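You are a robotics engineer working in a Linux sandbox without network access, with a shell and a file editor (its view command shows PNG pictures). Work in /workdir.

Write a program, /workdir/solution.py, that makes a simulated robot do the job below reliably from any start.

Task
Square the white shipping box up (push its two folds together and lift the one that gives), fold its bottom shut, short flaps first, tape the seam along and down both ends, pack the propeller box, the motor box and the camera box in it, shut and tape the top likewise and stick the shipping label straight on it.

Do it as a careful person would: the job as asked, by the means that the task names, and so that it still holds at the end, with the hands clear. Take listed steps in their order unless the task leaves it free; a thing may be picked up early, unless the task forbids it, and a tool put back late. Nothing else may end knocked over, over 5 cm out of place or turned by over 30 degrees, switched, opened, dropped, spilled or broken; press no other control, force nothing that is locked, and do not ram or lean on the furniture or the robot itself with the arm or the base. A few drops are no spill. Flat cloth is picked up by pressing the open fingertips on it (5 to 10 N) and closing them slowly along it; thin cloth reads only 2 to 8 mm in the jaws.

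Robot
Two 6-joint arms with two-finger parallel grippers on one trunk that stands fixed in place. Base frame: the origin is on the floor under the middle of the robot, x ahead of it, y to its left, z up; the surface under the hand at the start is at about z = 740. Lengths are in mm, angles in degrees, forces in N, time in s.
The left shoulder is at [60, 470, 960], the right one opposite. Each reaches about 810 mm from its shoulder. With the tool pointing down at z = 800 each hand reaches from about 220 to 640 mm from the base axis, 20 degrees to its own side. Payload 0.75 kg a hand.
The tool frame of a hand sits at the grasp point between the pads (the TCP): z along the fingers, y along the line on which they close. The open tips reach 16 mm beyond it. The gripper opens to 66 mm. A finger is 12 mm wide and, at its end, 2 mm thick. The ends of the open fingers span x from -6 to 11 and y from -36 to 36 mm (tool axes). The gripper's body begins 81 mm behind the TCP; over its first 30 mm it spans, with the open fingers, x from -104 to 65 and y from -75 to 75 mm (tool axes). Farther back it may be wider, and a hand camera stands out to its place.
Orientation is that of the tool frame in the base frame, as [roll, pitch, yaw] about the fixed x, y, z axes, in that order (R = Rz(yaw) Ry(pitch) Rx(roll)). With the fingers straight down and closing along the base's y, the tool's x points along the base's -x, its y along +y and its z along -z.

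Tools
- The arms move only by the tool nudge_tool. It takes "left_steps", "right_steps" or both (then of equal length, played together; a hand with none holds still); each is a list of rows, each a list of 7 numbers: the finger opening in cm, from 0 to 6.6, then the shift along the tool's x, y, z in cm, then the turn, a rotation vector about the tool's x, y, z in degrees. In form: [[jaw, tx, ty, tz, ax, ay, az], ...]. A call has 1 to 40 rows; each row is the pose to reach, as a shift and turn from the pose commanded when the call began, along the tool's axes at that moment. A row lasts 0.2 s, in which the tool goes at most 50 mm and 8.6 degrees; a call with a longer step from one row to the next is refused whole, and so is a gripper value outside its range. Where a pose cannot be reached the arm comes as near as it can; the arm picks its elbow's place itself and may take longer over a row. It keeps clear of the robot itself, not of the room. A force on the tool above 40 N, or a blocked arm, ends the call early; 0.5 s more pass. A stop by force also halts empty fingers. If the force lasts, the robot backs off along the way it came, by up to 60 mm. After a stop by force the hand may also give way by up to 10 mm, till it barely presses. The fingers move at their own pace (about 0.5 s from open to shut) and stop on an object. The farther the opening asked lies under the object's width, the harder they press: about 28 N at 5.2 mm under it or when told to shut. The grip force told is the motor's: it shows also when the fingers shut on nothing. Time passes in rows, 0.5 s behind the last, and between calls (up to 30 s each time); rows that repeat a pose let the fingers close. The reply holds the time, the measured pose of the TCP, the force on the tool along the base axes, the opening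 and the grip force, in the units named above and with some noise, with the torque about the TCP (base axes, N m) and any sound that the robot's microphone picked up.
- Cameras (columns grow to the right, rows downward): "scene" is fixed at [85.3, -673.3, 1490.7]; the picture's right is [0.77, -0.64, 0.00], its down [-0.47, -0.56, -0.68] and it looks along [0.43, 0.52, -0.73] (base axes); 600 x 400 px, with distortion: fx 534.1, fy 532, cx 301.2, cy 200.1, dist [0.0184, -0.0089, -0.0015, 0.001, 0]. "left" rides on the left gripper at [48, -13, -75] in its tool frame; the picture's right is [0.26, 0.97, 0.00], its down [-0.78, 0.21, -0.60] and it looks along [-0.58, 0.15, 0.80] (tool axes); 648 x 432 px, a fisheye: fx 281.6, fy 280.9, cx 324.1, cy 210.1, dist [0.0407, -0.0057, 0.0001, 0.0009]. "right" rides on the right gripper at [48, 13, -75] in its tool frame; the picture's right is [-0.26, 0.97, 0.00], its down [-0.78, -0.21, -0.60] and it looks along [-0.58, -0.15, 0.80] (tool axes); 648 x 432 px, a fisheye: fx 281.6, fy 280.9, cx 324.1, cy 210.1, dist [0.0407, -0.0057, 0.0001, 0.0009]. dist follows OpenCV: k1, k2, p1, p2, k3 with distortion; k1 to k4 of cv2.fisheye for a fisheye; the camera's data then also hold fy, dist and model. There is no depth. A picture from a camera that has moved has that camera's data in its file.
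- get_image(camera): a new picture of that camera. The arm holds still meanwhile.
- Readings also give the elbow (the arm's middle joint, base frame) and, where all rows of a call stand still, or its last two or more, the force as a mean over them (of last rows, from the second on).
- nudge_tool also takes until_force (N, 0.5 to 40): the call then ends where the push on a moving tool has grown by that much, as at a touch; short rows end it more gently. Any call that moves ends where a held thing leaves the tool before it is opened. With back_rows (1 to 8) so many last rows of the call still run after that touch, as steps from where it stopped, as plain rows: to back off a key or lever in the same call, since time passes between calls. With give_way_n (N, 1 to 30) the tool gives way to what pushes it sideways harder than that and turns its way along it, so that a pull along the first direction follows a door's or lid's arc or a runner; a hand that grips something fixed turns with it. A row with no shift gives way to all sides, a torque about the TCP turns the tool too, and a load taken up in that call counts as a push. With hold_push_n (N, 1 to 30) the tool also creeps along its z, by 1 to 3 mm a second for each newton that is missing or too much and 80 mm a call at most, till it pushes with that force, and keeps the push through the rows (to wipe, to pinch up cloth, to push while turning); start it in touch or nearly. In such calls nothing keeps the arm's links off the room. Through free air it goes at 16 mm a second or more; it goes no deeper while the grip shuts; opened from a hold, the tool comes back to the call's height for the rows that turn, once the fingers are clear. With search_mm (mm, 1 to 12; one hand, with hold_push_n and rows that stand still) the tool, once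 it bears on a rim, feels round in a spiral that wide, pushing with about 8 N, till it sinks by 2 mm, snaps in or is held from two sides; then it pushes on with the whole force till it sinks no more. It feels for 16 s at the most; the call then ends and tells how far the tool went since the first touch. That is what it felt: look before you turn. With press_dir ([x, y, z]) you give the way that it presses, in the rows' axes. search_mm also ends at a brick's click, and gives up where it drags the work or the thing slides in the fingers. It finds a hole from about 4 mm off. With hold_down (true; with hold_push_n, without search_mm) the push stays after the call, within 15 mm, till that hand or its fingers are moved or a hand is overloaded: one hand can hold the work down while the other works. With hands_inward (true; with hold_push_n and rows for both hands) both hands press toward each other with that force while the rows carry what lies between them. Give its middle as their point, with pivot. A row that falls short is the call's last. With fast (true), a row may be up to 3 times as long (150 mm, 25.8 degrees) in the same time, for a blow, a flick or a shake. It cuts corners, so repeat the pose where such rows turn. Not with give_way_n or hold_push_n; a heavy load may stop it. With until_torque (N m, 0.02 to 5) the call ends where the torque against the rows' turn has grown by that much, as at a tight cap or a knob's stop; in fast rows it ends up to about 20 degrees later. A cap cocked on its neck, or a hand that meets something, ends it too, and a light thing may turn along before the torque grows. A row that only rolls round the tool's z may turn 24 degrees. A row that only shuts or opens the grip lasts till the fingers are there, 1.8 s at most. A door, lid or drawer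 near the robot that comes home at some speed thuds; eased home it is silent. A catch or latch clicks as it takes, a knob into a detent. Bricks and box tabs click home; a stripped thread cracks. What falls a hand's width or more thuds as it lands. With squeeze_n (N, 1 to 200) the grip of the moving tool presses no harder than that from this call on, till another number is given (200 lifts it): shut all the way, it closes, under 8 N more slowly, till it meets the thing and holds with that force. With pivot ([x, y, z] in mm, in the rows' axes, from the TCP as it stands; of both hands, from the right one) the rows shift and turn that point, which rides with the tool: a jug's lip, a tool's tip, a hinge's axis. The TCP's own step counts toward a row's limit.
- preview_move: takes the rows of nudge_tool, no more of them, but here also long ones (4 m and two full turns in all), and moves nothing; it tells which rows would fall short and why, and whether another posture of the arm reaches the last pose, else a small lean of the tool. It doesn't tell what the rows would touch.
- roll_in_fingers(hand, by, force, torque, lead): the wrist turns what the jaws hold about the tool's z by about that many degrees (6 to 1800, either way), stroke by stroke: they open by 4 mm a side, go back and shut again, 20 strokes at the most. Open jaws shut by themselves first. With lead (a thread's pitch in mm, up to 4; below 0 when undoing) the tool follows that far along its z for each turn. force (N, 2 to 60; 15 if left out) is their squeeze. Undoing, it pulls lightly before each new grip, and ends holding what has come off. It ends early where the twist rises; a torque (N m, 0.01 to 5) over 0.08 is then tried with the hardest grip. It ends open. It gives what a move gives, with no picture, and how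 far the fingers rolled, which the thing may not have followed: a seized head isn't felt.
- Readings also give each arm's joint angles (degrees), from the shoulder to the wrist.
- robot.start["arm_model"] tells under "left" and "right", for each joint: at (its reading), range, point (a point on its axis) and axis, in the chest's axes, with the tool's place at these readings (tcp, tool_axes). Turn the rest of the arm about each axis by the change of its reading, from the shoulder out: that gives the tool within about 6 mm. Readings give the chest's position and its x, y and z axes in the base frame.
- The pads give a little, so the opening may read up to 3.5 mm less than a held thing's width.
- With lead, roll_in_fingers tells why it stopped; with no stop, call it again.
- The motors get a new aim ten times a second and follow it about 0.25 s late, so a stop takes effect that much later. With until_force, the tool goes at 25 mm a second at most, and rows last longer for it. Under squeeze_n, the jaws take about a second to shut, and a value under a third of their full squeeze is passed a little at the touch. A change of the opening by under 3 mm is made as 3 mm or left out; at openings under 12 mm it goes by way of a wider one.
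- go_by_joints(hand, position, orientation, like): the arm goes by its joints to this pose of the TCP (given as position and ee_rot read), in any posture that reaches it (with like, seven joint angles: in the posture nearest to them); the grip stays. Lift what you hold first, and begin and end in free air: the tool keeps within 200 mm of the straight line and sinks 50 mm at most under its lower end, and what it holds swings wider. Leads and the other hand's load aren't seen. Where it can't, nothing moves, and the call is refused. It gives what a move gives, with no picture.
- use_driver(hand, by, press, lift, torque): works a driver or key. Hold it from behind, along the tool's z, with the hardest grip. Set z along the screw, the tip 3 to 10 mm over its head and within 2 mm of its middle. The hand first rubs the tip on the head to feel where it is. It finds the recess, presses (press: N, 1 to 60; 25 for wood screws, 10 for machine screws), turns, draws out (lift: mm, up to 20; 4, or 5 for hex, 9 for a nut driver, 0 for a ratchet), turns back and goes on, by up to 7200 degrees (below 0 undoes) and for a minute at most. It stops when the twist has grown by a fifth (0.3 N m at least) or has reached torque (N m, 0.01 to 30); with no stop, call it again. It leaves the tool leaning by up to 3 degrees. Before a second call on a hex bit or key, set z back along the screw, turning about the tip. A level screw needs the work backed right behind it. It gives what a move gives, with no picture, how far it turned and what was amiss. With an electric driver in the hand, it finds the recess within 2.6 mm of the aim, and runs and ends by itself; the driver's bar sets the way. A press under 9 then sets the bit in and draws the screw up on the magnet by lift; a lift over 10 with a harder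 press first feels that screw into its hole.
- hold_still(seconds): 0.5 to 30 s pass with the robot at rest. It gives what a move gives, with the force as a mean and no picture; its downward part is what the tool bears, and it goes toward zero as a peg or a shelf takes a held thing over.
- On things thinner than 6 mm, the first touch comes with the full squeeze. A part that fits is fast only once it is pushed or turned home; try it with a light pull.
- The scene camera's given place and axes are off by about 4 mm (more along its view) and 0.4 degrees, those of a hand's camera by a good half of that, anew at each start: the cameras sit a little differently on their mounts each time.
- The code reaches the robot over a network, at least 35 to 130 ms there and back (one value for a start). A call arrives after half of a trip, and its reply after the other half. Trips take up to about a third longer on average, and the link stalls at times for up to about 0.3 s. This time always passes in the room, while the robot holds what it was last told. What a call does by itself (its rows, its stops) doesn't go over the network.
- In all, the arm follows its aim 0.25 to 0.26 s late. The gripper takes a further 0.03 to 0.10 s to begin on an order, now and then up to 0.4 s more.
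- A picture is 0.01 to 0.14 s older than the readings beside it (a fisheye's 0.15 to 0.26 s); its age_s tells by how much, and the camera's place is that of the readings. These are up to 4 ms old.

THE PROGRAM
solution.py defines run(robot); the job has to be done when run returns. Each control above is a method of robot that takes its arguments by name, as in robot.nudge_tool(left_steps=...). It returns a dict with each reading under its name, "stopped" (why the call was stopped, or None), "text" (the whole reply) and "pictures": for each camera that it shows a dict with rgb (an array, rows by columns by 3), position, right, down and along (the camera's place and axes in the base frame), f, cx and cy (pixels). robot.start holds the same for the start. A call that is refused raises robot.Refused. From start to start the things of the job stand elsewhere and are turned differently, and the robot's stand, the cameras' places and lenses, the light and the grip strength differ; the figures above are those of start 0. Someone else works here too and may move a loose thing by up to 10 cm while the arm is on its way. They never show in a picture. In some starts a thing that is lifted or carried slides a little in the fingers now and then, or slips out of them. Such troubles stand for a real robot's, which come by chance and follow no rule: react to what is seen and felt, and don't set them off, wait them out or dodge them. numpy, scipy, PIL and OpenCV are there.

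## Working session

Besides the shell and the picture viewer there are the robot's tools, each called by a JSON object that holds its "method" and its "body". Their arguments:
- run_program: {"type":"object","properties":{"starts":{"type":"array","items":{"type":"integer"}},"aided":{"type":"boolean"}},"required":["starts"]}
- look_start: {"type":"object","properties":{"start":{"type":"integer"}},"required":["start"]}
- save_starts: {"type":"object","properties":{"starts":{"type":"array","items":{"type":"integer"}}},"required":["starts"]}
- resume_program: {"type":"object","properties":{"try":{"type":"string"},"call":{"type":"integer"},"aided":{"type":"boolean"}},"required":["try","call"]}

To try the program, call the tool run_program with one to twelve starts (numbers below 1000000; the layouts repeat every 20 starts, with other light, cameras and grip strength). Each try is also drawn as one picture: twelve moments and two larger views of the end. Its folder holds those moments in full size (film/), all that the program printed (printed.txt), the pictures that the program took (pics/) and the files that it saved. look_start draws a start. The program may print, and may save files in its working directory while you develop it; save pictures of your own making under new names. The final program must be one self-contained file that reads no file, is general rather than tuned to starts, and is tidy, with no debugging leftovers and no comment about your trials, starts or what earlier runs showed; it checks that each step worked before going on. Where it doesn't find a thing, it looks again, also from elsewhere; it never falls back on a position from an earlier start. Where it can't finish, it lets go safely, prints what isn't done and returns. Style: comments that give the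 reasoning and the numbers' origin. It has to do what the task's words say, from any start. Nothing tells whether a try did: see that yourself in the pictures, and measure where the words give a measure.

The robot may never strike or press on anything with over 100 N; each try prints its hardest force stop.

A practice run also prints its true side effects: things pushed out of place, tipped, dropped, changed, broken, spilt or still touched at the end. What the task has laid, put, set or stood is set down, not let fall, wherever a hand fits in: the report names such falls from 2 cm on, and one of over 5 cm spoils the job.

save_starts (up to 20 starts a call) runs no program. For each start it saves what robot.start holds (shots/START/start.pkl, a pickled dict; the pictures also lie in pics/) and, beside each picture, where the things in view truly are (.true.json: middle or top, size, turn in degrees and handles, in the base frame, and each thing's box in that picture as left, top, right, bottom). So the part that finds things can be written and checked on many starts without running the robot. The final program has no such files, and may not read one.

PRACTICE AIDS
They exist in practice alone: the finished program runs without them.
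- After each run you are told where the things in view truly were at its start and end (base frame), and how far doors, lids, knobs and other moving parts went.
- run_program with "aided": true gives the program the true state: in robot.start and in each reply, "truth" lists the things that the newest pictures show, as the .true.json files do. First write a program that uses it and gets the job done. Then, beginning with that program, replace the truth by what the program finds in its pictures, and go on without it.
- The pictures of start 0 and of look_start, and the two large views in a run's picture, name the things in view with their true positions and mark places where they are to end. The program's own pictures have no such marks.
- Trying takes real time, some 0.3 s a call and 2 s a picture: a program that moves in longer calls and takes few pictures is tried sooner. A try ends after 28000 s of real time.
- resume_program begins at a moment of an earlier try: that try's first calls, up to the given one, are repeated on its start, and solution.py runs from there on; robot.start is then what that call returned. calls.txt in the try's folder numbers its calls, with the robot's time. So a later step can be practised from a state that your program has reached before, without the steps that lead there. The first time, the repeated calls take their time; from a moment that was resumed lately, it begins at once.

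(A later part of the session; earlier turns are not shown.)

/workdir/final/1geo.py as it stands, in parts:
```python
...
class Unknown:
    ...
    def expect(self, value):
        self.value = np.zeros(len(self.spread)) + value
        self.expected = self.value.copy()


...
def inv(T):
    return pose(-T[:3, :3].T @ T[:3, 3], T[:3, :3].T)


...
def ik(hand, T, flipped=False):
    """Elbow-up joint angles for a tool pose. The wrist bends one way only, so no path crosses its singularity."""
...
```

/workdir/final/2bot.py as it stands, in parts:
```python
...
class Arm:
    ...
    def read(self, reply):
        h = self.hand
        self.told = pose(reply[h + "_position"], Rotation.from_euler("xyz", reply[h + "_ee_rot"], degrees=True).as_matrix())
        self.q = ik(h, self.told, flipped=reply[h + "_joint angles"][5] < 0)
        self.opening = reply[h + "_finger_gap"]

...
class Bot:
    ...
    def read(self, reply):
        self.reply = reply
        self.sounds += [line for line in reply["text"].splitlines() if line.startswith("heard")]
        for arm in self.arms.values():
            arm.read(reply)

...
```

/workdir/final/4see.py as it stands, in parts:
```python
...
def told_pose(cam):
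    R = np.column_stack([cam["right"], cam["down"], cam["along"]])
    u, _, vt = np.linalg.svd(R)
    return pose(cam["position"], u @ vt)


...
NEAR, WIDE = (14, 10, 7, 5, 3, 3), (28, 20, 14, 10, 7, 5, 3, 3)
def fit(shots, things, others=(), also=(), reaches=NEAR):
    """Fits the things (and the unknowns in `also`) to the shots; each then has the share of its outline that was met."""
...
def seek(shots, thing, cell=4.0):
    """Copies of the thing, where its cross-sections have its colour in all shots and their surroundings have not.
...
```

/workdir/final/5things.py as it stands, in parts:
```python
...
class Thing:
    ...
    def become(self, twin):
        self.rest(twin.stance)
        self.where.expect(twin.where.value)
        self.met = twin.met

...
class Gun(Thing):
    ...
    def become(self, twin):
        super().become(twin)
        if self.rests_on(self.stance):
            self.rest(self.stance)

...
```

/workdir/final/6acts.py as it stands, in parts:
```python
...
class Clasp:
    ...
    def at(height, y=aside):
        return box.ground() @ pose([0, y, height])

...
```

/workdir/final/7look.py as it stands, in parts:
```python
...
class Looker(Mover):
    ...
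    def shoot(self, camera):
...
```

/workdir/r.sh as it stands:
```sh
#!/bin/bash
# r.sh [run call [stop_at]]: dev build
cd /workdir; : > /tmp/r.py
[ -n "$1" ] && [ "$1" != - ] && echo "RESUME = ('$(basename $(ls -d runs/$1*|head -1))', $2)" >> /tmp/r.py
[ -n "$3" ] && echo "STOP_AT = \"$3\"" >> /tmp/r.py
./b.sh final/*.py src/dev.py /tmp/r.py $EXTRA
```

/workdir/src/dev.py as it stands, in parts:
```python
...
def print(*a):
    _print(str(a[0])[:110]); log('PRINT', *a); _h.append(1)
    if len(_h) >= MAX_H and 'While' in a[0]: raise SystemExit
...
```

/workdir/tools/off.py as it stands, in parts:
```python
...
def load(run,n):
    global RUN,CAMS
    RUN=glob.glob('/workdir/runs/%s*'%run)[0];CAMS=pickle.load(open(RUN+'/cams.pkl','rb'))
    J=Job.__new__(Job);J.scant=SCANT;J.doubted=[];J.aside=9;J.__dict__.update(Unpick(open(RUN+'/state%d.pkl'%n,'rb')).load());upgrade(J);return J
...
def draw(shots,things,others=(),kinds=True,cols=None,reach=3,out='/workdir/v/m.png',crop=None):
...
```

View /workdir/v/p.png

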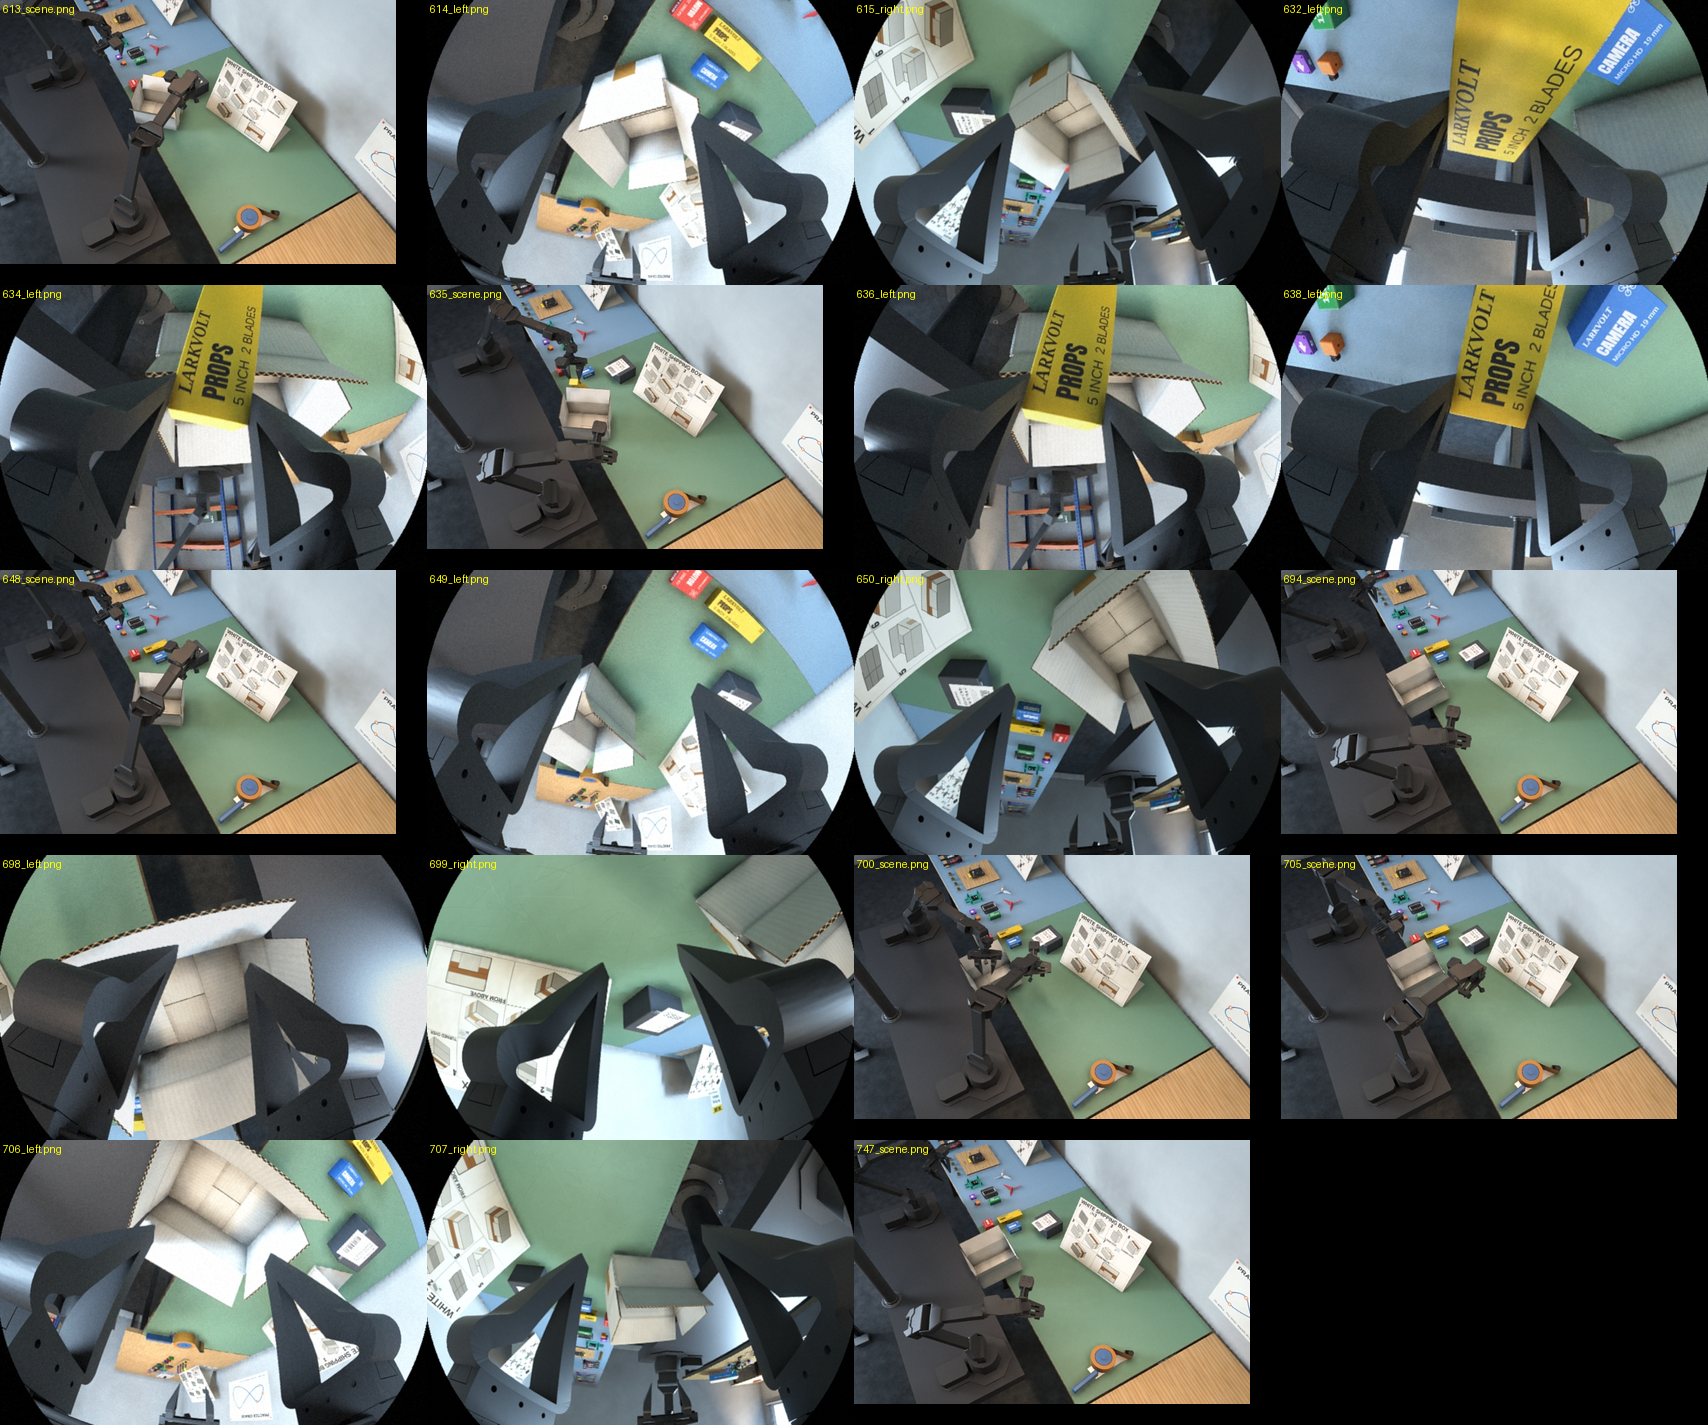

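```bash
cd /workdir; EXTRA="" ./r.sh; sed -n 1,322p final/4see.py | grep -n "def seek" ; sed -n '/^def seek/,/^def [a-z_]*(/p' final/4see.py; sed -n '/^class Box/,/^class [A-Z]/p' final/5things.py; sed -n '/^class Thing/,/^class [A-Z]/p' final/5things.py
```

```text
built 2751
239:def seek(shots, thing, cell=4.0):
def seek(shots, thing, cell=4.0):
    """Copies of the thing, where its cross-sections have its colour in all shots and their surroundings have not.

    End for end a thing may look much the same, so each third of a full turn has its own copy.
    """
    turns, solids = thing.turns, thing.at(0, 0, 0).solids()
    rim = int(max(np.linalg.norm(corners[:, :2], axis=1).max() for corners, _ in solids) / cell) + 7
    xs, ys = (np.arange(low - rim * cell, high + rim * cell, cell) for low, high in thing.region)
    scores = np.zeros((len(turns), len(xs), len(ys)), np.float32)
    for z, colour in thing.levels:
        grid = np.stack([*np.meshgrid(xs, ys, indexing="ij"), np.full(scores.shape[1:], z)], axis=2).reshape(-1, 3)
        votes, voters = np.full(scores.shape[1:], 0.1, np.float32), np.full(scores.shape[1:], 0.3, np.float32)
        for shot in shots:
            kind = shot.kind_at(shot.pixels(grid).reshape(len(xs), len(ys), 2))
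            votes += (kind == colour) + (kind == (BROWN if colour == ORANGE else OTHER)) * max(thing.shaded, 0.6 * (colour in (BLUE, ORANGE)))
            voters += kind != UNSEEN
        # Closing fills in the lettering.
        cover, section = cv2.morphologyEx(votes / voters, cv2.MORPH_CLOSE, np.ones((7, 7), np.uint8)), []
        for corners in (corners for corners, c in solids if c == colour):
            height = corners[:, 2] - z
            section += [p for p, h in zip(corners, height) if abs(h) < 7]
            section += [a + (b - a) * ha / (ha - hb) for a, ha in zip(corners, height) for b, hb in zip(corners, height) if ha < 0 < hb]
        for k, turn in enumerate(turns):
            ring = cv2.convexHull(np.round(16 * ((np.array(section) @ rz(turn).T)[:, 1::-1] / cell + rim)).astype(np.int32))
            body = cv2.fillConvexPoly(np.zeros((2 * rim + 1,) * 2, np.uint8), ring, 1, shift=4)
            around = cv2.dilate(body, np.ones((9, 9), np.uint8)) - body
            inner = body - cv2.erode(body, np.ones((13, 13), np.uint8))
            scores[k] += cv2.filter2D(cover ** 2, -1, inner / inner.sum() - around / around.sum())
    count = max(1, round(np.ptp(turns) / 120))
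    for sector, score in zip(np.array_split(turns, count), np.array_split(scores[:, rim:-rim, rim:-rim], count)):
        k, i, j = np.unravel_index(score.argmax(), score.shape)
        yield thing.at(xs[i + rim], ys[j + rim], sector[k])


def blobs(shot, thing):
class Box(Thing):
    """The shipping box. Its y runs along the long walls, its z along the tube, toward the flaps that are worked on.

    `where` also holds the corner angle (0 flat, 90 square), `flaps` the angles (0 upright, 90 shut) of those flaps at
    +y, -y, +x and -x. It lies on the long wall at -x, stands on its open top flaps, or stands on its shut bottom.
    """

    region = (200, 600), (-330, 100)
    shapes = [(part, WHITE) for length, hinge in zip((SHORT, SHORT, LONG, LONG), HINGES) for part in (
        cuboid([CARD, length, 2 * hinge], [CARD / 2, 0, 0]), *[cuboid([CARD, length - 6, FLAP], [0, 0, FLAP / 2])] * 2)]

    def __init__(self):
        super().__init__("shipping box")
        self.where, self.flaps = Unknown([60, 60, 30, 10], [0, 0, 0, 2]), Unknown([3] * 4)
        self.stance = "lying"

    @property
    def unknowns(self):
        return [self.where] if self.stance == "lying" else [self.where, self.flaps]

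    @property
    def height(self):
        return TABLE + {"lying": CARD, "on flaps": LONG_HINGE + FLAP, "on bottom": LONG_HINGE + CARD / 2}[self.stance]

    @property
    def turns(self):
        return np.arange(-45, 46 if self.stance == "lying" else 135, 3)

    @property
    def shaded(self):
        return self.stance != "lying"

    @property
    def levels(self):
        return [(self.height + dz, WHITE) for dz in ((3 + SHORT / 2 * sin(self.corner - 2),) if self.stance == "lying" else (-40, 40))]

    @property
    def corner(self):
        return self.where.value[3]

    def is_shut(self):
        """Only tape keeps the long flaps this flat."""
        return self.flaps.value[2:].min() > 75

    def ground(self):
        """On the table, under the middle of the tube or, while it lies, of the wall that it lies on."""
        x, y, turn = self.where.value[:3]
        return pose([x, y, TABLE], rz(turn))

    def frame(self):
        T = shifted(self.ground(), (self.height - TABLE) * Z)
        return T @ pose(R=ry(-90)) @ pose(rz(self.corner) @ (-SHORT / 2 * Y)) if self.stance == "lying" else T

    def rim(self):
        """Level with the hinges of the long flaps; shut, these lie with half their thickness above it."""
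        return self.frame() @ pose(LONG_HINGE * Z)

    def frames(self):
        middle, across = self.frame(), rz(self.corner) @ -Y
        walls = [pose(LONG / 2 * Y, rz(self.corner)), pose(-LONG / 2 * Y, rz(self.corner + 180)),
                 pose(SHORT / 2 * across), pose(-SHORT / 2 * across, rz(180))]
        below = rx(180) @ ry(-90 * (self.stance == "on bottom"))
        return [middle @ wall @ part for wall, hinge, angle in zip(walls, HINGES, self.flaps.value) for part in (
            np.eye(4), pose([CARD / 2, 0, hinge], ry(-angle)), pose([CARD / 2, 0, -hinge], below))]

    def blocks(self):
        return [(T @ pose(corners.mean(axis=0)), np.ptp(corners, axis=0) / 2) for T, (corners, _) in zip(self.frames(), self.shapes)]

    def balls(self):
        return np.vstack([moved(T, balls) for T, balls in zip(self.frames(), PANEL_BALLS)])

    def inner_points(self):
        """Points on the walls, well inside their edges."""
        spots = np.array([(CARD / 2, y, z) for y in np.linspace(-1, 1, 9) for z in np.linspace(-42, 42, 5)])
        return np.vstack([apply(T, spots * [1, length / 2 - 6, 1]) for T, length in zip(self.frames()[::3], (SHORT, SHORT, LONG, LONG))])

    def floor_points(self):
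        """Points inside the upright box, level with the tops of the wares."""
        return apply(self.ground(), [(x, y, 36) for x in range(-70, 71, 7) for y in range(-105, 106, 7)])

    def tape_track(self):
        """Points that the tape has to cover on the seam and on each end, with the normals there."""
        rim = self.rim()
        seam = apply(rim, [(x, y, CARD) for x in (-9, 9) for y in range(-104, 105, 8)]), rim[:3, 2]
        return [seam] + [(apply(rim, [(x, side * (LONG / 2 + CARD), z) for x in (-9, 9) for z in range(-40, -9, 5)]), side * rim[:3, 1]) for side in (1, -1)]

    def footing(self):
        """The corners on which it rests."""
        if self.stance == "lying":
            return apply(self.ground(), cuboid([2 * LONG_HINGE, LONG + SHORT, 0], [0, -SHORT / 2, 0]))
        return np.vstack([apply(T, [[0, -LONG / 2, 0], [0, LONG / 2, 0]]) for T in self.frames()[6::3]])

    def at(self, *where, corner=None, stance=None, flaps=None):
        twin = super().at(*where, stance=stance)
        twin.where.expect([*twin.where.value[:3], twin.corner if corner is None else corner])
        twin.flaps = Unknown(self.flaps.spread, self.flaps.value if flaps is None else flaps)
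        return twin

    def become(self, twin):
        super().become(twin)
        self.flaps.expect(twin.flaps.value)


PANEL_BALLS = [fill([block(corners.mean(axis=0), np.ptp(corners, axis=0))]) for corners, _ in Box.shapes]
class Thing:
    """A rigid thing, on the table (`where` holds x, y and its turn) or in a hand (`slip` is how it has slid there).

    `shapes` are its coloured solids, `own_blocks` the room that it takes, `levels` the heights and colours by which it is
    sought, within `region` and `turns`. After a fall it may rest in any of its `stances`. In a hand it is sought at
    each of its `slides` along its x.
    """

    mass, middle, tip, width, shaded, sunk = 0.05, np.zeros(3), np.zeros(3), 0.0, False, 0.0
    stance, stances, tilt, slides = None, [], np.eye(3), (0,)

    def __init__(self, name):
        self.name, self.holder, self.in_hand, self.met, self.packed, self.lost = name, None, None, 0.0, False, False
        # Jaws fix a thing along their own y; it slides across that and turns about it.
        self.where, self.slip = Unknown([60, 60, 30]), Unknown([6, 1.5, 6, 2, 8, 2])

    @property
    def unknowns(self):
        return [self.slip if self.holder else self.where]

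    def frame(self):
        if self.holder:
            return self.holder.pose @ nudged(self.slip.value) @ self.in_hand
        x, y, turn = self.where.value[:3]
        return pose([x, y, self.height], rz(turn) @ self.tilt)

    def frames(self):
        return [self.frame()] * len(self.shapes)

    def solids(self):
        return [(apply(T, corners), colour) for T, (corners, colour) in zip(self.frames(), self.shapes)]

    def blocks(self):
        return [(self.frame() @ T, half) for T, half in self.own_blocks]

    def own_balls(self):
        return fill(self.own_blocks)

    def ascent(self, grasp):
        """The poses through which it is lifted, relative to where it lies."""
        return [pose(height * Z) for height in (8, 40, 75)]

    def rest(self, stance):
        self.stance = stance

    def at(self, *where, stance=None):
        """A copy that stands elsewhere, for planning."""
        twin = copy.copy(self)
        twin.holder, twin.where = None, Unknown(self.where.spread, [*where, *self.where.value[len(where):]])
        if stance:
            twin.rest(stance)
        return twin

    def guesses(self):
        twins = (self.at(stance=stance) for stance in self.stances)
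        return [self.at()] + [twin for twin in twins if max(gap(twin.frame(), self.frame())) > 1]

    def leanings(self):
        """Copies that stand for the ways in which it may lean on something after a fall."""
        return []

    def become(self, twin):
        self.rest(twin.stance)
        self.where.expect(twin.where.value)
        self.met = twin.met

    def taken_by(self, arm, in_hand):
        self.holder, self.in_hand, arm.held = arm, in_hand, self
        self.slip.expect(0)

    def set_free(self):
        T = self.frame()
        self.where.expect([*T[:2, 3], heading(T[:, 0]), *self.where.value[3:]])
        self.rest(self.stance)
        self.holder.held = self.holder = None


class Ware(Thing):
```

{"method": "run_program", "body": {"starts": [239], "aided": true}}

```text
start 239: the program ran to its end; ended at 1133 s after 638 calls; force stops 11, the hardest at 46 N; side effects: parcel back is still touched; picture: runs/190_start239/film.png
truly, at the start (base frame, mm): white shipping box middle [488.0, -228.0, 742.0], turned -82.0 degrees; propeller box middle [526.0, 59.0, 755.0], turned 62.0 degrees; white shipping box inside top [444.0, -234.0, 818.0], turned -82.0 degrees; motor box middle [366.0, -2.0, 760.0], turned -138.0 degrees; camera box middle [384.0, 172.0, 757.0], turned 84.0 degrees; shipping label middle [635.0, 107.0, 815.0], turned -82.0 degrees; white shipping box back bottom flap middle [422.0, -389.0, 751.0], turned to 0.0 degrees (shut 90.0, open 0.0); white shipping box back wall middle [510.0, -376.0, 751.0], turned to 178.0 degrees (shut 90.0, open 0.0); white shipping box front bottom flap middle [401.0, -240.0, 742.0], turned to 0.0 degrees (shut 90.0, open 0.0); white shipping box left bottom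 flap middle [399.0, -205.0, 748.0], turned to 0.0 degrees (shut 90.0, open 0.0); white shipping box left wall middle [483.0, -193.0, 748.0], turned to 2.0 degrees (shut 90.0, open 0.0); speed controller deck middle [425.0, 660.0, 752.0], turned -90.0 degrees; white shipping box back top flap middle [598.0, -363.0, 751.0], turned to 0.0 degrees (shut 90.0, open 0.0); gold thumb nut middle [375.0, 781.0, 747.0], turned -90.0 degrees; purple flight controller middle [380.0, 550.0, 745.0], turned -90.0 degrees; white shipping box front top flap middle [576.0, -215.0, 742.0], turned to 0.0 degrees (shut 90.0, open 0.0)
truly, at the end (base frame, mm): white shipping box middle [334.0, 28.0, 866.0], turned 2.0 degrees; propeller box middle [488.0, 280.0, 755.0], turned 0.0 degrees; white shipping box inside top [271.0, 88.0, 848.0], turned 2.0 degrees; motor box middle [370.0, 281.0, 760.0], turned -90.0 degrees; camera box middle [384.0, 172.0, 757.0], turned 84.0 degrees; shipping label middle [635.0, 107.0, 815.0], turned -82.0 degrees; white shipping box left bottom flap middle [253.0, 89.0, 916.0], turned to 89.7 degrees (shut 90.0, open 0.0); nose camera middle [382.0, 480.0, 750.0], turned -90.0 degrees; white shipping box left wall middle [231.0, 43.0, 949.0], turned to 87.5 degrees (shut 90.0, open 0.0); white shipping box back bottom flap middle [238.0, 103.0, 832.0], turned to 89.2 degrees (shut 90.0, open 0.0); purple flight controller middle [380.0, 550.0, 745.0], turned -90.0 degrees; white shipping box front bottom flap middle [308.0, 86.0, 859.0], turned to 89.7 degrees (shut 90.0, open 0.0); green clip-in battery middle [480.0, 447.0, 754.0], turned -90.0 degrees; white shipping box back wall middle [191.0, 61.0, 818.0], turned to 92.5 degrees (shut 90.0,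 open 0.0); top plate middle [483.0, 540.0, 747.0], turned -90.0 degrees; white shipping box right bottom flap middle [291.0, 91.0, 774.0], turned to 89.7 degrees (shut 90.0, open 0.0)
truly, parts that move: white shipping box back bottom flap turns from 90 (shut) to 0 (open) degrees: 0 at the start, -1.3 to 90.4 on the way, 89.2 at the end; white shipping box back wall turns from 90 (shut) to 0 (open) degrees: 178 at the start, 47.8 to 178 on the way, 92.5 at the end; white shipping box front bottom flap turns from 90 (shut) to 0 (open) degrees: 0 at the start, 0 to 90.4 on the way, 89.7 at the end; white shipping box left bottom flap turns from 90 (shut) to 0 (open) degrees: 0 at the start, -0.9 to 155.6 on the way, 89.7 at the end; white shipping box left wall turns from 90 (shut) to 0 (open) degrees: 2 at the start, 2 to 132.3 on the way, 87.5 at the end; white shipping box back top flap turns from 90 (shut) to 0 (open) degrees: 0 at the start, -17.1 to 24.5 on the way, 24.5 at the end; white shipping box front top flap turns from 90 (shut) to 0 (open) degrees: 0 at the start, -1.3 to 40.8 on the way, 13.3 at the end; white shipping box left top flap turns from 90 (shut) to 0 (open) degrees: 0 at the start, -0.7 to 0.5 on the way, -0.7 at the end
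While trying to turn the box over: stopped in row 6 (right hand): the force on the tool passed its limit at 40
While trying to turn the box over: stopped in row 11 (right hand): the force on the tool passed its limit at 4
While trying to turn the box over: stopped in row 6 (left hand): the force on the tool passed its limit at 43 
Giving up: could not turn the box over. Not done: bend the long top flaps out; pack the propeller box; pack th
```

```bash
cd /workdir; cp solution_188.py solution.py; cut -c1-175 runs/190_start239/out.txt | sed -n 1,110p
```

```text
  survey 0.85 0.87 0.87 0.80 0.67 0.79 [ 485.8 -228.1    8.2    2. ] [ 0.9  0.1 -0.2 -3.   0.1  1.2] [-0.5 -0.5  0.1  2.   0.2  0.5]
STEP 51 lay the tape gun ready t=93 cpu=11
  51 pick tape g room 52 ()
  67 put tape g room 61 ()
   68 hold tape gun plate[29.  0.  0.] [ 530.3 -586.8  828.5] 28.4 met 0.74 | off [-0.7 -0.8  1.5] yaw 28.0 tilt 24 moved [-1.9  0.   0.4] [  0.  -21.9   0. ]
   70 hold tape gun plate[29.  0.  0.] [ 478.9 -701.2  830.8] 10.2 met 0.63 | off [-3.1 -1.2  3.8] yaw 10.0 tilt 20 moved [1.4 0.  1.4] [  0.  -19.3   0. ]
   82 look tape gun  [ 481.1 -698.   769. ] 10.6 met 0.71 | off [0.1 2.  0. ] yaw 9.0 tilt 0
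STEP 82 open the flat box t=135 cpu=12
  82 pick propel room 11 ()
  94 put propel room 22 ()
  102 pick motor  room 33 ()
  112 put motor  room 28 ()
   115 hold motor box  [368.1 279.8 830.1] -0.0 met 0.76 | off [-1.9 -0.2  0.1] yaw -90.0 tilt 5 moved [ 1.5  0.  -2.6] [ 0.  -6.4  0. ]
  121 slide shippi room 15 ((-45, 40, -60, 0), (0, 0, 1)) [ 431.8 -174.1   17.2    2. ]
   140 look lying [ 438.8 -162.4   16.2    2.7] fl [0. 0. 0. 0.] met 0.72 | off [-2.2 -0.4 -0.2] yaw -74.0 tilt 0 BW=178
  140 pick propel room 23 ()
  156 put propel room 24 ()
  165 open_up shippi room 20 ()
   186 look lying [ 436.8 -158.4   15.3   37.6] fl [0. 0. 0. 0.] met 0.74 | off [-2.2 -0.4 -0.2] yaw -74.0 tilt 0 BW=144 LW=36 RW=36
STEP 186 stand the box bottom up t=298 cpu=18
  186 stand_up shippi room 18 (1,) [360.  -87.   -8.   47.6]
   203 look on flaps [352.2 -98.9  -8.6  48.2] fl [ 0.  1. -2.  1.] met 0.73 | off [-1.4 -2.8 -0.5] yaw -99.0 tilt 90 BW=132 LW=48 RW=48
STEP 203 square the box t=336 cpu=21
  203 carry shippi room 14 ((20, 0),) [352.2 -98.9  -8.6  90. ]
   224 look on flaps [350.6 -97.9  -6.9  85. ] fl [-0. -1.  3. -2.] met 0.55 | off [-0.5 -0.2  4.5] yaw -97.0 tilt 88 BW=95 LW=85 RW=85
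STEP 224 square the box t=378 cpu=24
  224 carry shippi room 44 ((20, 0),) [387. -60.  10.  85.]
   244 look on flaps [387.9 -59.6  10.2  84.7] fl [-0.  1.  2.  2.] met 0.73 | off [-2.5 -0.3 -0.5] yaw -80.0 tilt 90 BW=96 LW=84 RW=84
  244 carry shippi room 22 ((0, 0),) [387.9 -59.6  10.2  90. ]
   268 look on flaps [388.4 -59.3  10.6  90. ] fl [-0.  0.  1.  3.] met 0.73 | off [-3.  -0.4 -0.5] yaw -79.0 tilt 90 BW=90 LW=90 RW=90
STEP 268 fold the bottom's short flaps t=450 cpu=27
  268 carry shippi room 11 ((0, 20),) [407.6 -56.8  59.7  90. ]
   288 look on flaps [405.7 -53.9  60.   89.6] fl [-0. -1. -0.  2.] met 0.77 | off [-2.1 -0.1 -0.5] yaw -30.0 tilt 90 BW=90 LW=90 RW=90
  288 crease shippi room 6 ((2, 22),)
  call 298 STOP stopped in row 2 (right hand): the held thing left the tool; the commanded pose is now the measured  []
   309 look on flaps [401.7 -54.1  58.5  88.3] fl [86. 86. -1.  2.] met 0.75 | off [-2.2  0.6 -0.5] yaw -32.0 tilt 90 BW=92 LB=91 LW=88 RB=91 RW=88
STEP 309 fold the bottom's long flaps t=535 cpu=50
  309 shove shippi room 22 (0, 55, -45, 1) [415.4 -84.1  66.1  88.3]
   340 look on flaps [416.6 -82.4  65.5  87.4] fl [86. 86. -1.  4.] met 0.76 | off [-2.3 -0.7 -0.5] yaw -25.0 tilt 90 BW=93 LB=91 LW=87 RB=91 RW=87
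  340 fold shippi room 39 ((35, 35),)
   358 look on flaps [415.5 -83.2  65.5  87.3] fl [86. 86. 46. 46.] met 0.76 | off [-2.5  1.5 -0.5] yaw -25.0 tilt 90 BB=45 BW=93 FB=46 LB=91 LW=87 RB=91 RW=87
STEP 358 tape the bottom t=628 cpu=72
  358 pick tape g room 28 ()
  373 tape shippi room 17 (66, 0)
    heard 392:rip 394:rip 397:rip 398:rip 402:rip, rip, rip, rip 403:rip 410:rip 412:rip 416:snap
  417 put tape g room 27 ()
   435 look on flaps [415.3 -85.3  65.5  87.5] fl [90. 90. 90. 90.] met 0.74 | off [-2.4  1.2 -0.5] yaw -25.0 tilt 90 BB=90 BW=93 FB=90 LB=91 LW=87 RB=91 RW=87
    tape +##########.... ###########.... ##################################### facing 0.67 -0.38
STEP 445 turn the box over t=797 cpu=78
  445 flip shippi room 13 (40, -45)
   482 look on flaps [421.9 -84.4  64.9  87.4] fl [90. 90. 89. 90.] met 0.77 | off [-2.7  0.6 -0.5] yaw -25.0 tilt 90 BB=90 BW=93 FB=90 LB=91 LW=87 RB=91 RW=87
STEP 482 turn the box over t=856 cpu=81
  482 shove shippi room 25 (0, 42, -45, 1) [421.9 -57.4  73.9  87.4]
   512 look on flaps [420.6 -54.9  73.4  87.6] fl [90. 90. 89. 90.] met 0.79 | off [-2.5 -0.5 -0.5] yaw -17.0 tilt 90 BB=90 BW=93 FB=90 LB=91 LW=87 RB=91 RW=87
  512 flip shippi room 19 (50, -45)
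  call 540 STOP stopped in row 3 (right hand): the force on the tool passed its limit at 40 N (the readings are from []
  call 543 STOP stopped in row 5 (right hand): the force on the tool passed its limit at 40 N (the readings are from []
  call 547 STOP stopped in row 3 (right hand): the force on the tool passed its limit at 40 N (the readings are from []
  call 550 STOP stopped in row 4 (right hand): the force on the tool passed its limit at 40 N (the readings are from []
  call 553 STOP stopped in row 6 (right hand): the force on the tool passed its limit at 40 N (the readings are from []
PRINT While trying to turn the box over: stopped in row 6 (right hand): the force on the tool passed its limit at 40 N (the readings are from after the stop); the commanded po
  call 598 STOP stopped in row 17 (right hand): the force on the tool passed its limit at 40 N (the readings are fro []
  call 601 STOP stopped in row 10 (right hand): the force on the tool passed its limit at 40 N (the readings are fro []
  call 604 STOP stopped in row 11 (right hand): the force on the tool passed its limit at 40 N (the readings are fro []
PRINT While trying to turn the box over: stopped in row 11 (right hand): the force on the tool passed its limit at 40 N (the readings are from after the stop); the commanded p
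  call 628 STOP stopped in row 8 (left hand): the force on the tool passed its limit at 40 N (the readings are from  []
  call 631 STOP stopped in row 4 (left hand): the force on the tool passed its limit at 46 N (the readings are from  []
  call 634 STOP stopped in row 6 (left hand): the force on the tool passed its limit at 43 N (the readings are from  []
PRINT While trying to turn the box over: stopped in row 6 (left hand): the force on the tool passed its limit at 43 N (the readings are from after the stop); the commanded pos
PRINT Giving up: could not turn the box over. Not done: bend the long top flaps out; pack the propeller box; pack the motor box; pack the camera box; fold the top's short flap
END 638 t=1133 cpu=98
```

View /workdir/runs/190_start239/film.png

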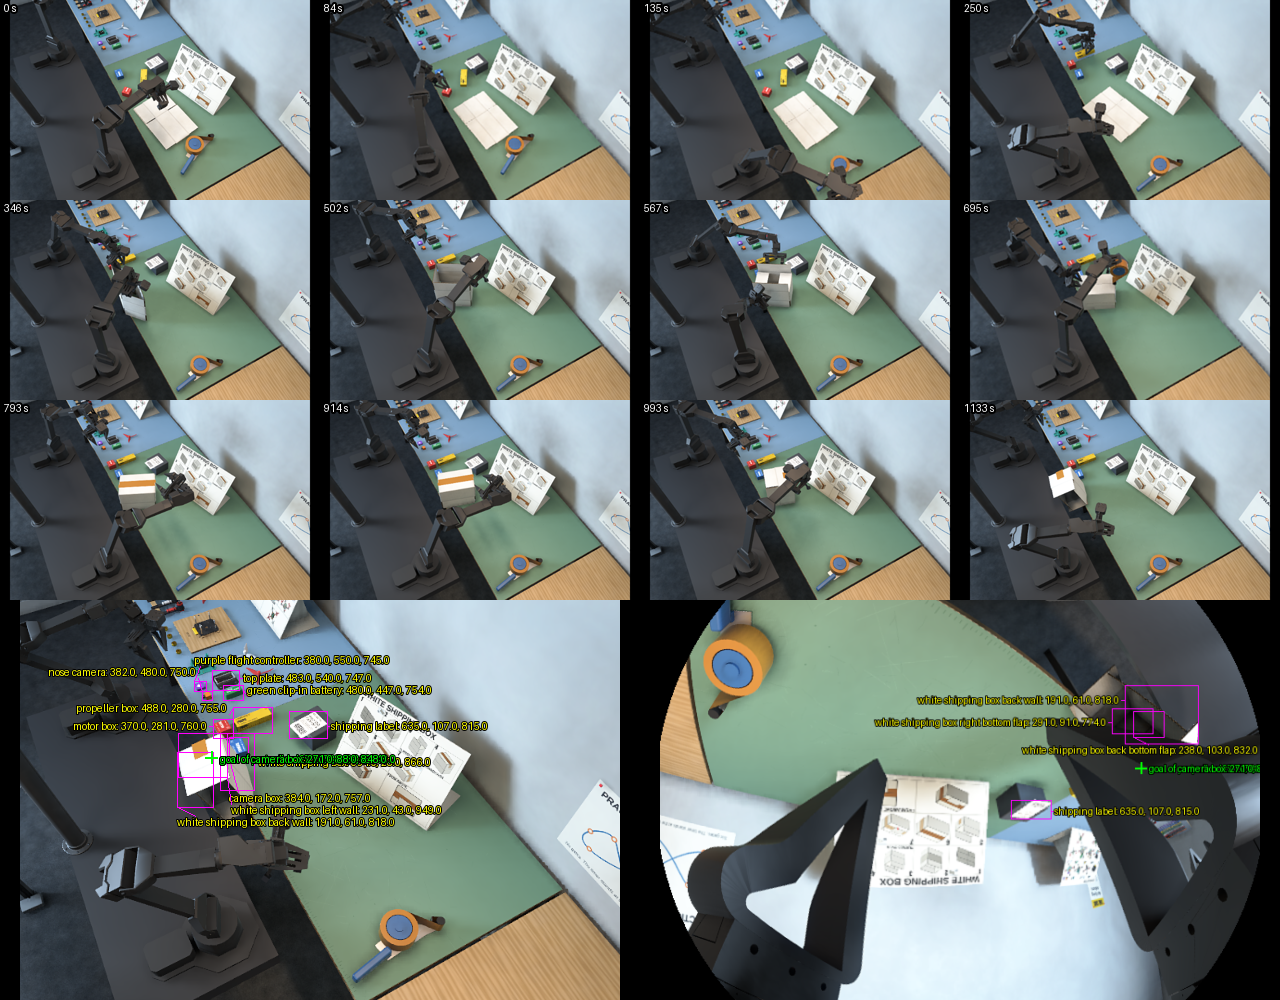

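```bash
cd /workdir; cat tools/off.py; sed -n '/^class Mover/,$p' final/3plan.py; (rm -f v/m.png v/n.png v/o.png; python3 tools/verify.py 189 230,231,232,233,234 v/m.png; python3 tools/verify.py 189 235,236,237,238 v/n.png; python3 tools/inside.py 189 230,231,232,233,234,235,236,237,238 v/o.png) > /tmp/ver.txt 2>&1 &
```

```text
"""offline view of a run: J=load(run,state); shot(n); draw(shots,things)"""
import sys,pickle,glob,json,os
from PIL import Image,ImageDraw
for f in sorted(glob.glob('/workdir/final/[1-9]*.py')): exec(compile(open(f).read(),f,'exec'))
np.set_printoptions(suppress=True,linewidth=200,precision=1)
class Unpick(pickle.Unpickler):
    def persistent_load(s,k): return None if k=='robot' else globals()[k]
def load(run,n):
    global RUN,CAMS
    RUN=glob.glob('/workdir/runs/%s*'%run)[0];CAMS=pickle.load(open(RUN+'/cams.pkl','rb'))
    J=Job.__new__(Job);J.scant=SCANT;J.doubted=[];J.aside=9;J.__dict__.update(Unpick(open(RUN+'/state%d.pkl'%n,'rb')).load());upgrade(J);return J
def shot(n):
    cam,T,*B=CAMS[n];P=sorted((p for p in glob.glob(RUN+'/pics/*.png') if '/000_' not in p),key=lambda p:int(p.split('/')[-1].split('_')[0]));f=P[sorted(CAMS).index(n)-len(CAMS)][:-4];assert f.endswith(cam),(f,cam);pic=json.load(open(f+'.json'));pic['rgb']=np.array(Image.open(f+'.png').convert('RGB'))
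    pic.setdefault('model','pinhole')
    s=Shot(pic,lambda:T,[],B[0] if B else np.array([[0,0,-9000,1.]]));s.n=n;return s
PAL=np.array([(0,110,0),(255,255,255),(255,255,0),(255,0,0),(0,0,255),(255,140,0),(90,90,90),(0,0,0),(140,80,20)],np.uint8)
def draw(shots,things,others=(),kinds=True,cols=None,reach=3,out='/workdir/v/m.png',crop=None):
    rows=[]
    for s in shots:
        im=s.rgb.copy();pts=[]
        for t,(solid,P,N,off) in edge_matches(s,things,others,reach).items():
            for p,o in zip(s.pixels(P),off):
                if np.isfinite(p).all(): cv2.circle(im,(int(round(p[0])),int(round(p[1]))),1,(0,255,255) if abs(o)<1.5 else (255,0,255),-1);pts.append(p)
        ims=[im]+([PAL[s.kind]] if kinds else [])
        if crop and pts:
            c=np.clip(np.mean(pts,axis=0),crop/2,np.array(im.shape[1::-1])-crop/2).astype(int);ims=[i[c[1]-crop//2:c[1]+crop//2,c[0]-crop//2:c[0]+crop//2] for i in ims]
        else: ims=[np.pad(i,((0,432-i.shape[0]),(0,648-i.shape[1]),(0,0))) for i in ims]
        ims[0]=cv2.putText(np.ascontiguousarray(ims[0]),str(s.n),(3,14),0,0.5,(255,255,0));rows.append(np.hstack(ims))
    cols=cols or 1;rows+=[rows[0]*0]*(-len(rows)%cols)
    Image.fromarray(np.vstack([np.hstack(rows[k:k+cols]) for k in range(0,len(rows),cols)])).save(out)
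exec(open('/workdir/tools/why.py').read())
def upgrade(job):
    for t in [job.gun, job.gun_home]:
        if len(t.where.value) == 3:
            t.where = Unknown([60, 60, 30, .01, .01, .01], [*t.where.value, 0, 0, 0]); [t.__dict__.pop(k, 0) for k in ('tilt', 'height', 'levels')]; t.rest(t.stance or 'plate')
    for t in [*job.things, *job.wares, job.label, job.gun_home]: t.__dict__.setdefault('lost', False)
    for w in job.wares:
        if w.stance is None: w.__dict__.update({k: v for k, v in Ware(w.name, tuple(int(x) for x in w.size), w.shapes[0][1], w.slot).__dict__.items() if k in ('colour', 'stances', 'stance')})
class Mover(Bot):
    """Adds free travel that keeps clear of the things, of the robot's body and of the other arm."""

    def __init__(self, robot):
        super().__init__(robot)
        self.things, self.fixed = [], []
        self.chance = np.random.default_rng(0)

    def space(self, without=(), also=()):
        things = [thing for thing in self.things if thing not in without and not thing.holder]
        return Space(self.fixed + [b for thing in [*things, *also] for b in thing.blocks()])

    def pose(self, hand):
        return self.arms[hand].pose

    def load(self, hand):
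        held = self.arms[hand].held
        return moved(held.in_hand, held.own_balls) if held else None

    def balls(self, hand):
        arm = self.arms[hand]
        return true_balls(arm, arm.q, arm.opening, self.load(hand))

    def bear(self, hand, thing, grasp):
        arm = self.arms[hand]
        if arm.opening < thing.width - 8:
            raise Hindered(f"the {thing.name} is not in the fingers")
        if not thing.holder:
            thing.taken_by(arm, inv(grasp))

    def release(self, hand):
        self.arms[hand].held.set_free()

    def sweep(self, balls):
        """Only a rehearsal needs to know."""

    def rehearse(self, space, need, action, *arguments):
        """Rehearses an action, and breaks off where it has no more room than `need`."""
        rehearsal = Rehearsal(self.arms, space, need)
        try:
            action(rehearsal, *arguments)
        except Cramped:
            pass
        return rehearsal

    def route(self, hand, goal, margin=22.0):
        """Waypoints in joint space. Near its ends a route need be no clearer than the ends are; in a strait the margin shrinks."""
        arm, space, load = self.arms[hand], self.space(), self.load(hand)
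        start, opening, theirs = arm.q, arm.opening, self.balls(other(hand))
        weights = vec(1, 1, 0.8, 0.35, 0.4, 0.25)

        def length(dq):
            return np.abs(dq * weights).sum(axis=-1)

        def lever(q):
            """With this lever (mm) the load's weight would turn it between the pads."""
            if not arm.held:
                return 0
            return abs(np.cross(apply(arm.held.in_hand, arm.held.middle) - [3.5, 0, 6], fk(hand, q)[2, :3])[1])

        # The weakest grip just bears the tape gun on a lever of 45 mm; what turns there also creeps out of the fingers.
        longest = max(32, lever(start), lever(goal)) + 1

        def gaps(q):
            balls = true_balls(arm, q, opening, load)
            return vec(space.gap(balls), (balls[:, 2] - balls[:, 3]).min() - TABLE, body_gap(arm, q, opening, balls),
                       apart(balls, theirs) - 12, 99 * (lever(q) < longest))

        ends = [(q, gaps(q) - 1.5) for q in (start, goal)]

        def free(a, b):
            n = int(length(b - a) / 2) + 1
            for k in sorted(range(1, n + 1), key=lambda k: k * 0.618 % 1):
                q = a + (b - a) * k / n
                if (gaps(q) < np.minimum(margin, np.min([there + 1.2 * length(q - end) for end, there in ends], axis=0))).any():
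                    return False
            return True

        def link(a, b):
            """A free way from a to b, or None. If it can, a load goes straight: swung high, it would fall far should it slip."""
            line = [ik(hand, blend(fk(hand, a), fk(hand, b), s)) for s in np.linspace(0, 1, int(length(b - a) / 15) + 2)[1:-1]]
            line = [a, *line, b]
            smooth = all((Q_MIN < q).all() and (q < Q_MAX).all() for q in line[1:-1]) and np.abs(np.diff(line, axis=0)).max() < 60
            return next((way for way in [line] * bool(arm.held and smooth) + [[a, b]] if all(map(free, way, way[1:]))), None)

        path = link(start, goal)
        if path:
            return path
        # Two trees grow toward each other from both ends (RRT-Connect); then the path is cut short.
        low = np.maximum(np.minimum(start, goal) - vec(30, 45, 45, 40, 40, 25), Q_MIN)
        high = np.minimum(np.maximum(start, goal) + vec(30, 15, 45, 40, 40, 25), Q_MAX)
        trees = [[[start]], [[goal]]]
        for count in range(1500):
            grow, meet = trees[count % 2], trees[1 - count % 2]
            sample = self.chance.uniform(low, high)
            near = grow[length(np.array([branch[-1] for branch in grow]) - sample).argmin()]
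            new = near[-1] + min(1, self.chance.uniform(3, 40) / length(near[-1] - sample)) * (sample - near[-1])
            if not free(near[-1], new):
                continue
            grow.append(near + [new])
            mate = meet[length(np.array([branch[-1] for branch in meet]) - new).argmin()]
            if free(new, mate[-1]):
                path = (grow[-1] + mate[::-1])[::-1 if count % 2 else 1]
                for _ in range(60 if arm.held else 30):
                    i, j = sorted(self.chance.choice(len(path) - 1, 2, replace=False))
                    cut = link(*(path[k] + self.chance.uniform() * (path[k + 1] - path[k]) for k in (i, j)))
                    path = path[:i + 1] + cut + path[j + 1:] if cut else path
                return path
        if margin > 10:
            return self.route(hand, goal, margin - 7)
        raise Hindered(f"no free way for the {hand} arm")

    def travel(self, **poses):
        """Takes the hands to these poses, first the one that the other would not stand in the way of.

        Jaws that are to close do so beforehand, those that are to open afterwards.
        """
        openings = {h: self.arms[h].jaw for h in poses}
        self.grip(**{h: min(opening, self.arms[h].jaw_sent) for h, opening in openings.items()})
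        goals = {h: self.arms[h].joints_at(T) for h, T in poses.items()}
        order = sorted(poses, key=lambda h: -apart(true_balls(self.arms[h], goals[h], OPEN, self.load(h)), self.balls(other(h))))
        for h in order:
            arm, path = self.arms[h], self.route(h, goals[h])
            fine = [a + (b - a) * s for a, b in zip(path, path[1:]) for s in np.linspace(0, 1, int(2 * np.abs(b - a).max()) + 2)[1:]]
            step, turn = (25, 5) if arm.held else (40, 7.5)
            rows = [arm.q]
            for q, after in zip(fine, fine[1:]):
                far, turned = gap(fk(h, rows[-1]), fk(h, after))
                if far > step or turned > turn or np.abs(after - rows[-1]).max() > 9:
                    rows.append(q)
            arm.trim = np.zeros(6)
            self.follow({h: rows[1:] + [goals[h]]})
        self.grip(**openings)
```

```bash
cd /workdir; cat > /tmp/c.py <<'E'
exec(open('/workdir/tools/off.py').read())
import time
J=load('190_start239',445)
D='/workdir/runs/189_start239/pics/'
def pic(n):
    f=glob.glob(D+'%d_*.png'%n)[0][:-4]; p=json.load(open(f+'.json')); p['rgb']=np.array(Image.open(f+'.png').convert('RGB')); p.setdefault('model','pinhole'); return f.split('_')[-1],p
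def shots(ns):
    ps=[pic(n) for n in ns]; out=[]
    for c,p in ps:
        if c!='scene': J.arms[c].q=ik(c,told_pose(p)@inv(J.mounts[c])); J.arms[c].opening=66
    for (c,p),n in zip(ps,ns):
        class R:
            def get_image(s,camera): return {'pictures':{c:p}}
        J.robot=R(); s=J.shoot(c); s.n=n; out.append(s)
    return out
J.wares[2].where.expect([493,200,0]); J.wares[0].where.expect([504,280,0])
box=J.box; box.become(box.at(380,30,45,corner=92.6,stance='on bottom',flaps=[0,0,-28,-28])); J.taped={'on flaps'}
others=J.others(box)
def search(S,tag):
    best=None
    for t in seek(S,box):
        w=t.where.value.copy(); fit(S,[t],others,reaches=WIDE); print(tag,'seed',w,'->',t.where.value,t.flaps.value,'met %.2f'%t.met)
        if not best or t.met>best.met: best=t
    return best
S=shots([613,614,615]); b=search(S,'before'); box.become(b)
S=shots([648,649,650]); b=search(S,'after')
for s0 in ([380,-100,45],[390,-90,60],[370,-80,50],[400,-60,45]):
    t=box.at(*s0); fit(S,[t],others,reaches=WIDE); print('try',s0,t.where.value,'%.2f'%t.met)
    if t.met>b.met: b=t
draw(S,[b],others,out='/workdir/v/p.png')
S=shots([705,706,707]); search(S,'end')
E
time python3 /tmp/c.py
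```

```text
before seed [456.   22.  -24.   92.6] -> [416.9  50.2 -17.2  75.8] [  0.1  -0.1 -28.  -27.5] met 0.11
after seed [ 376.  -142.   -36.    75.8] -> [ 366.6 -136.2  -33.6   90.4] [  1.5   2.6 -25.8 -28.2] met 0.27
try [380, -100, 45] [ 348.  -120.9   56.7   93.1] 0.79
try [390, -90, 60] [365.1 -93.5  76.5  67.6] 0.13
try [370, -80, 50] [ 347.9 -120.9   56.7   93.1] 0.80
try [400, -60, 45] [378.4 -64.2  57.8  85.3] 0.16
end seed [336.    6.    6.   75.8] -> [326.6  -2.    5.8  83. ] [ -2.4  -1.1 -27.1 -27.4] met 0.16
real	0m2.849s
user	0m3.324s
sys	0m0.068s
```

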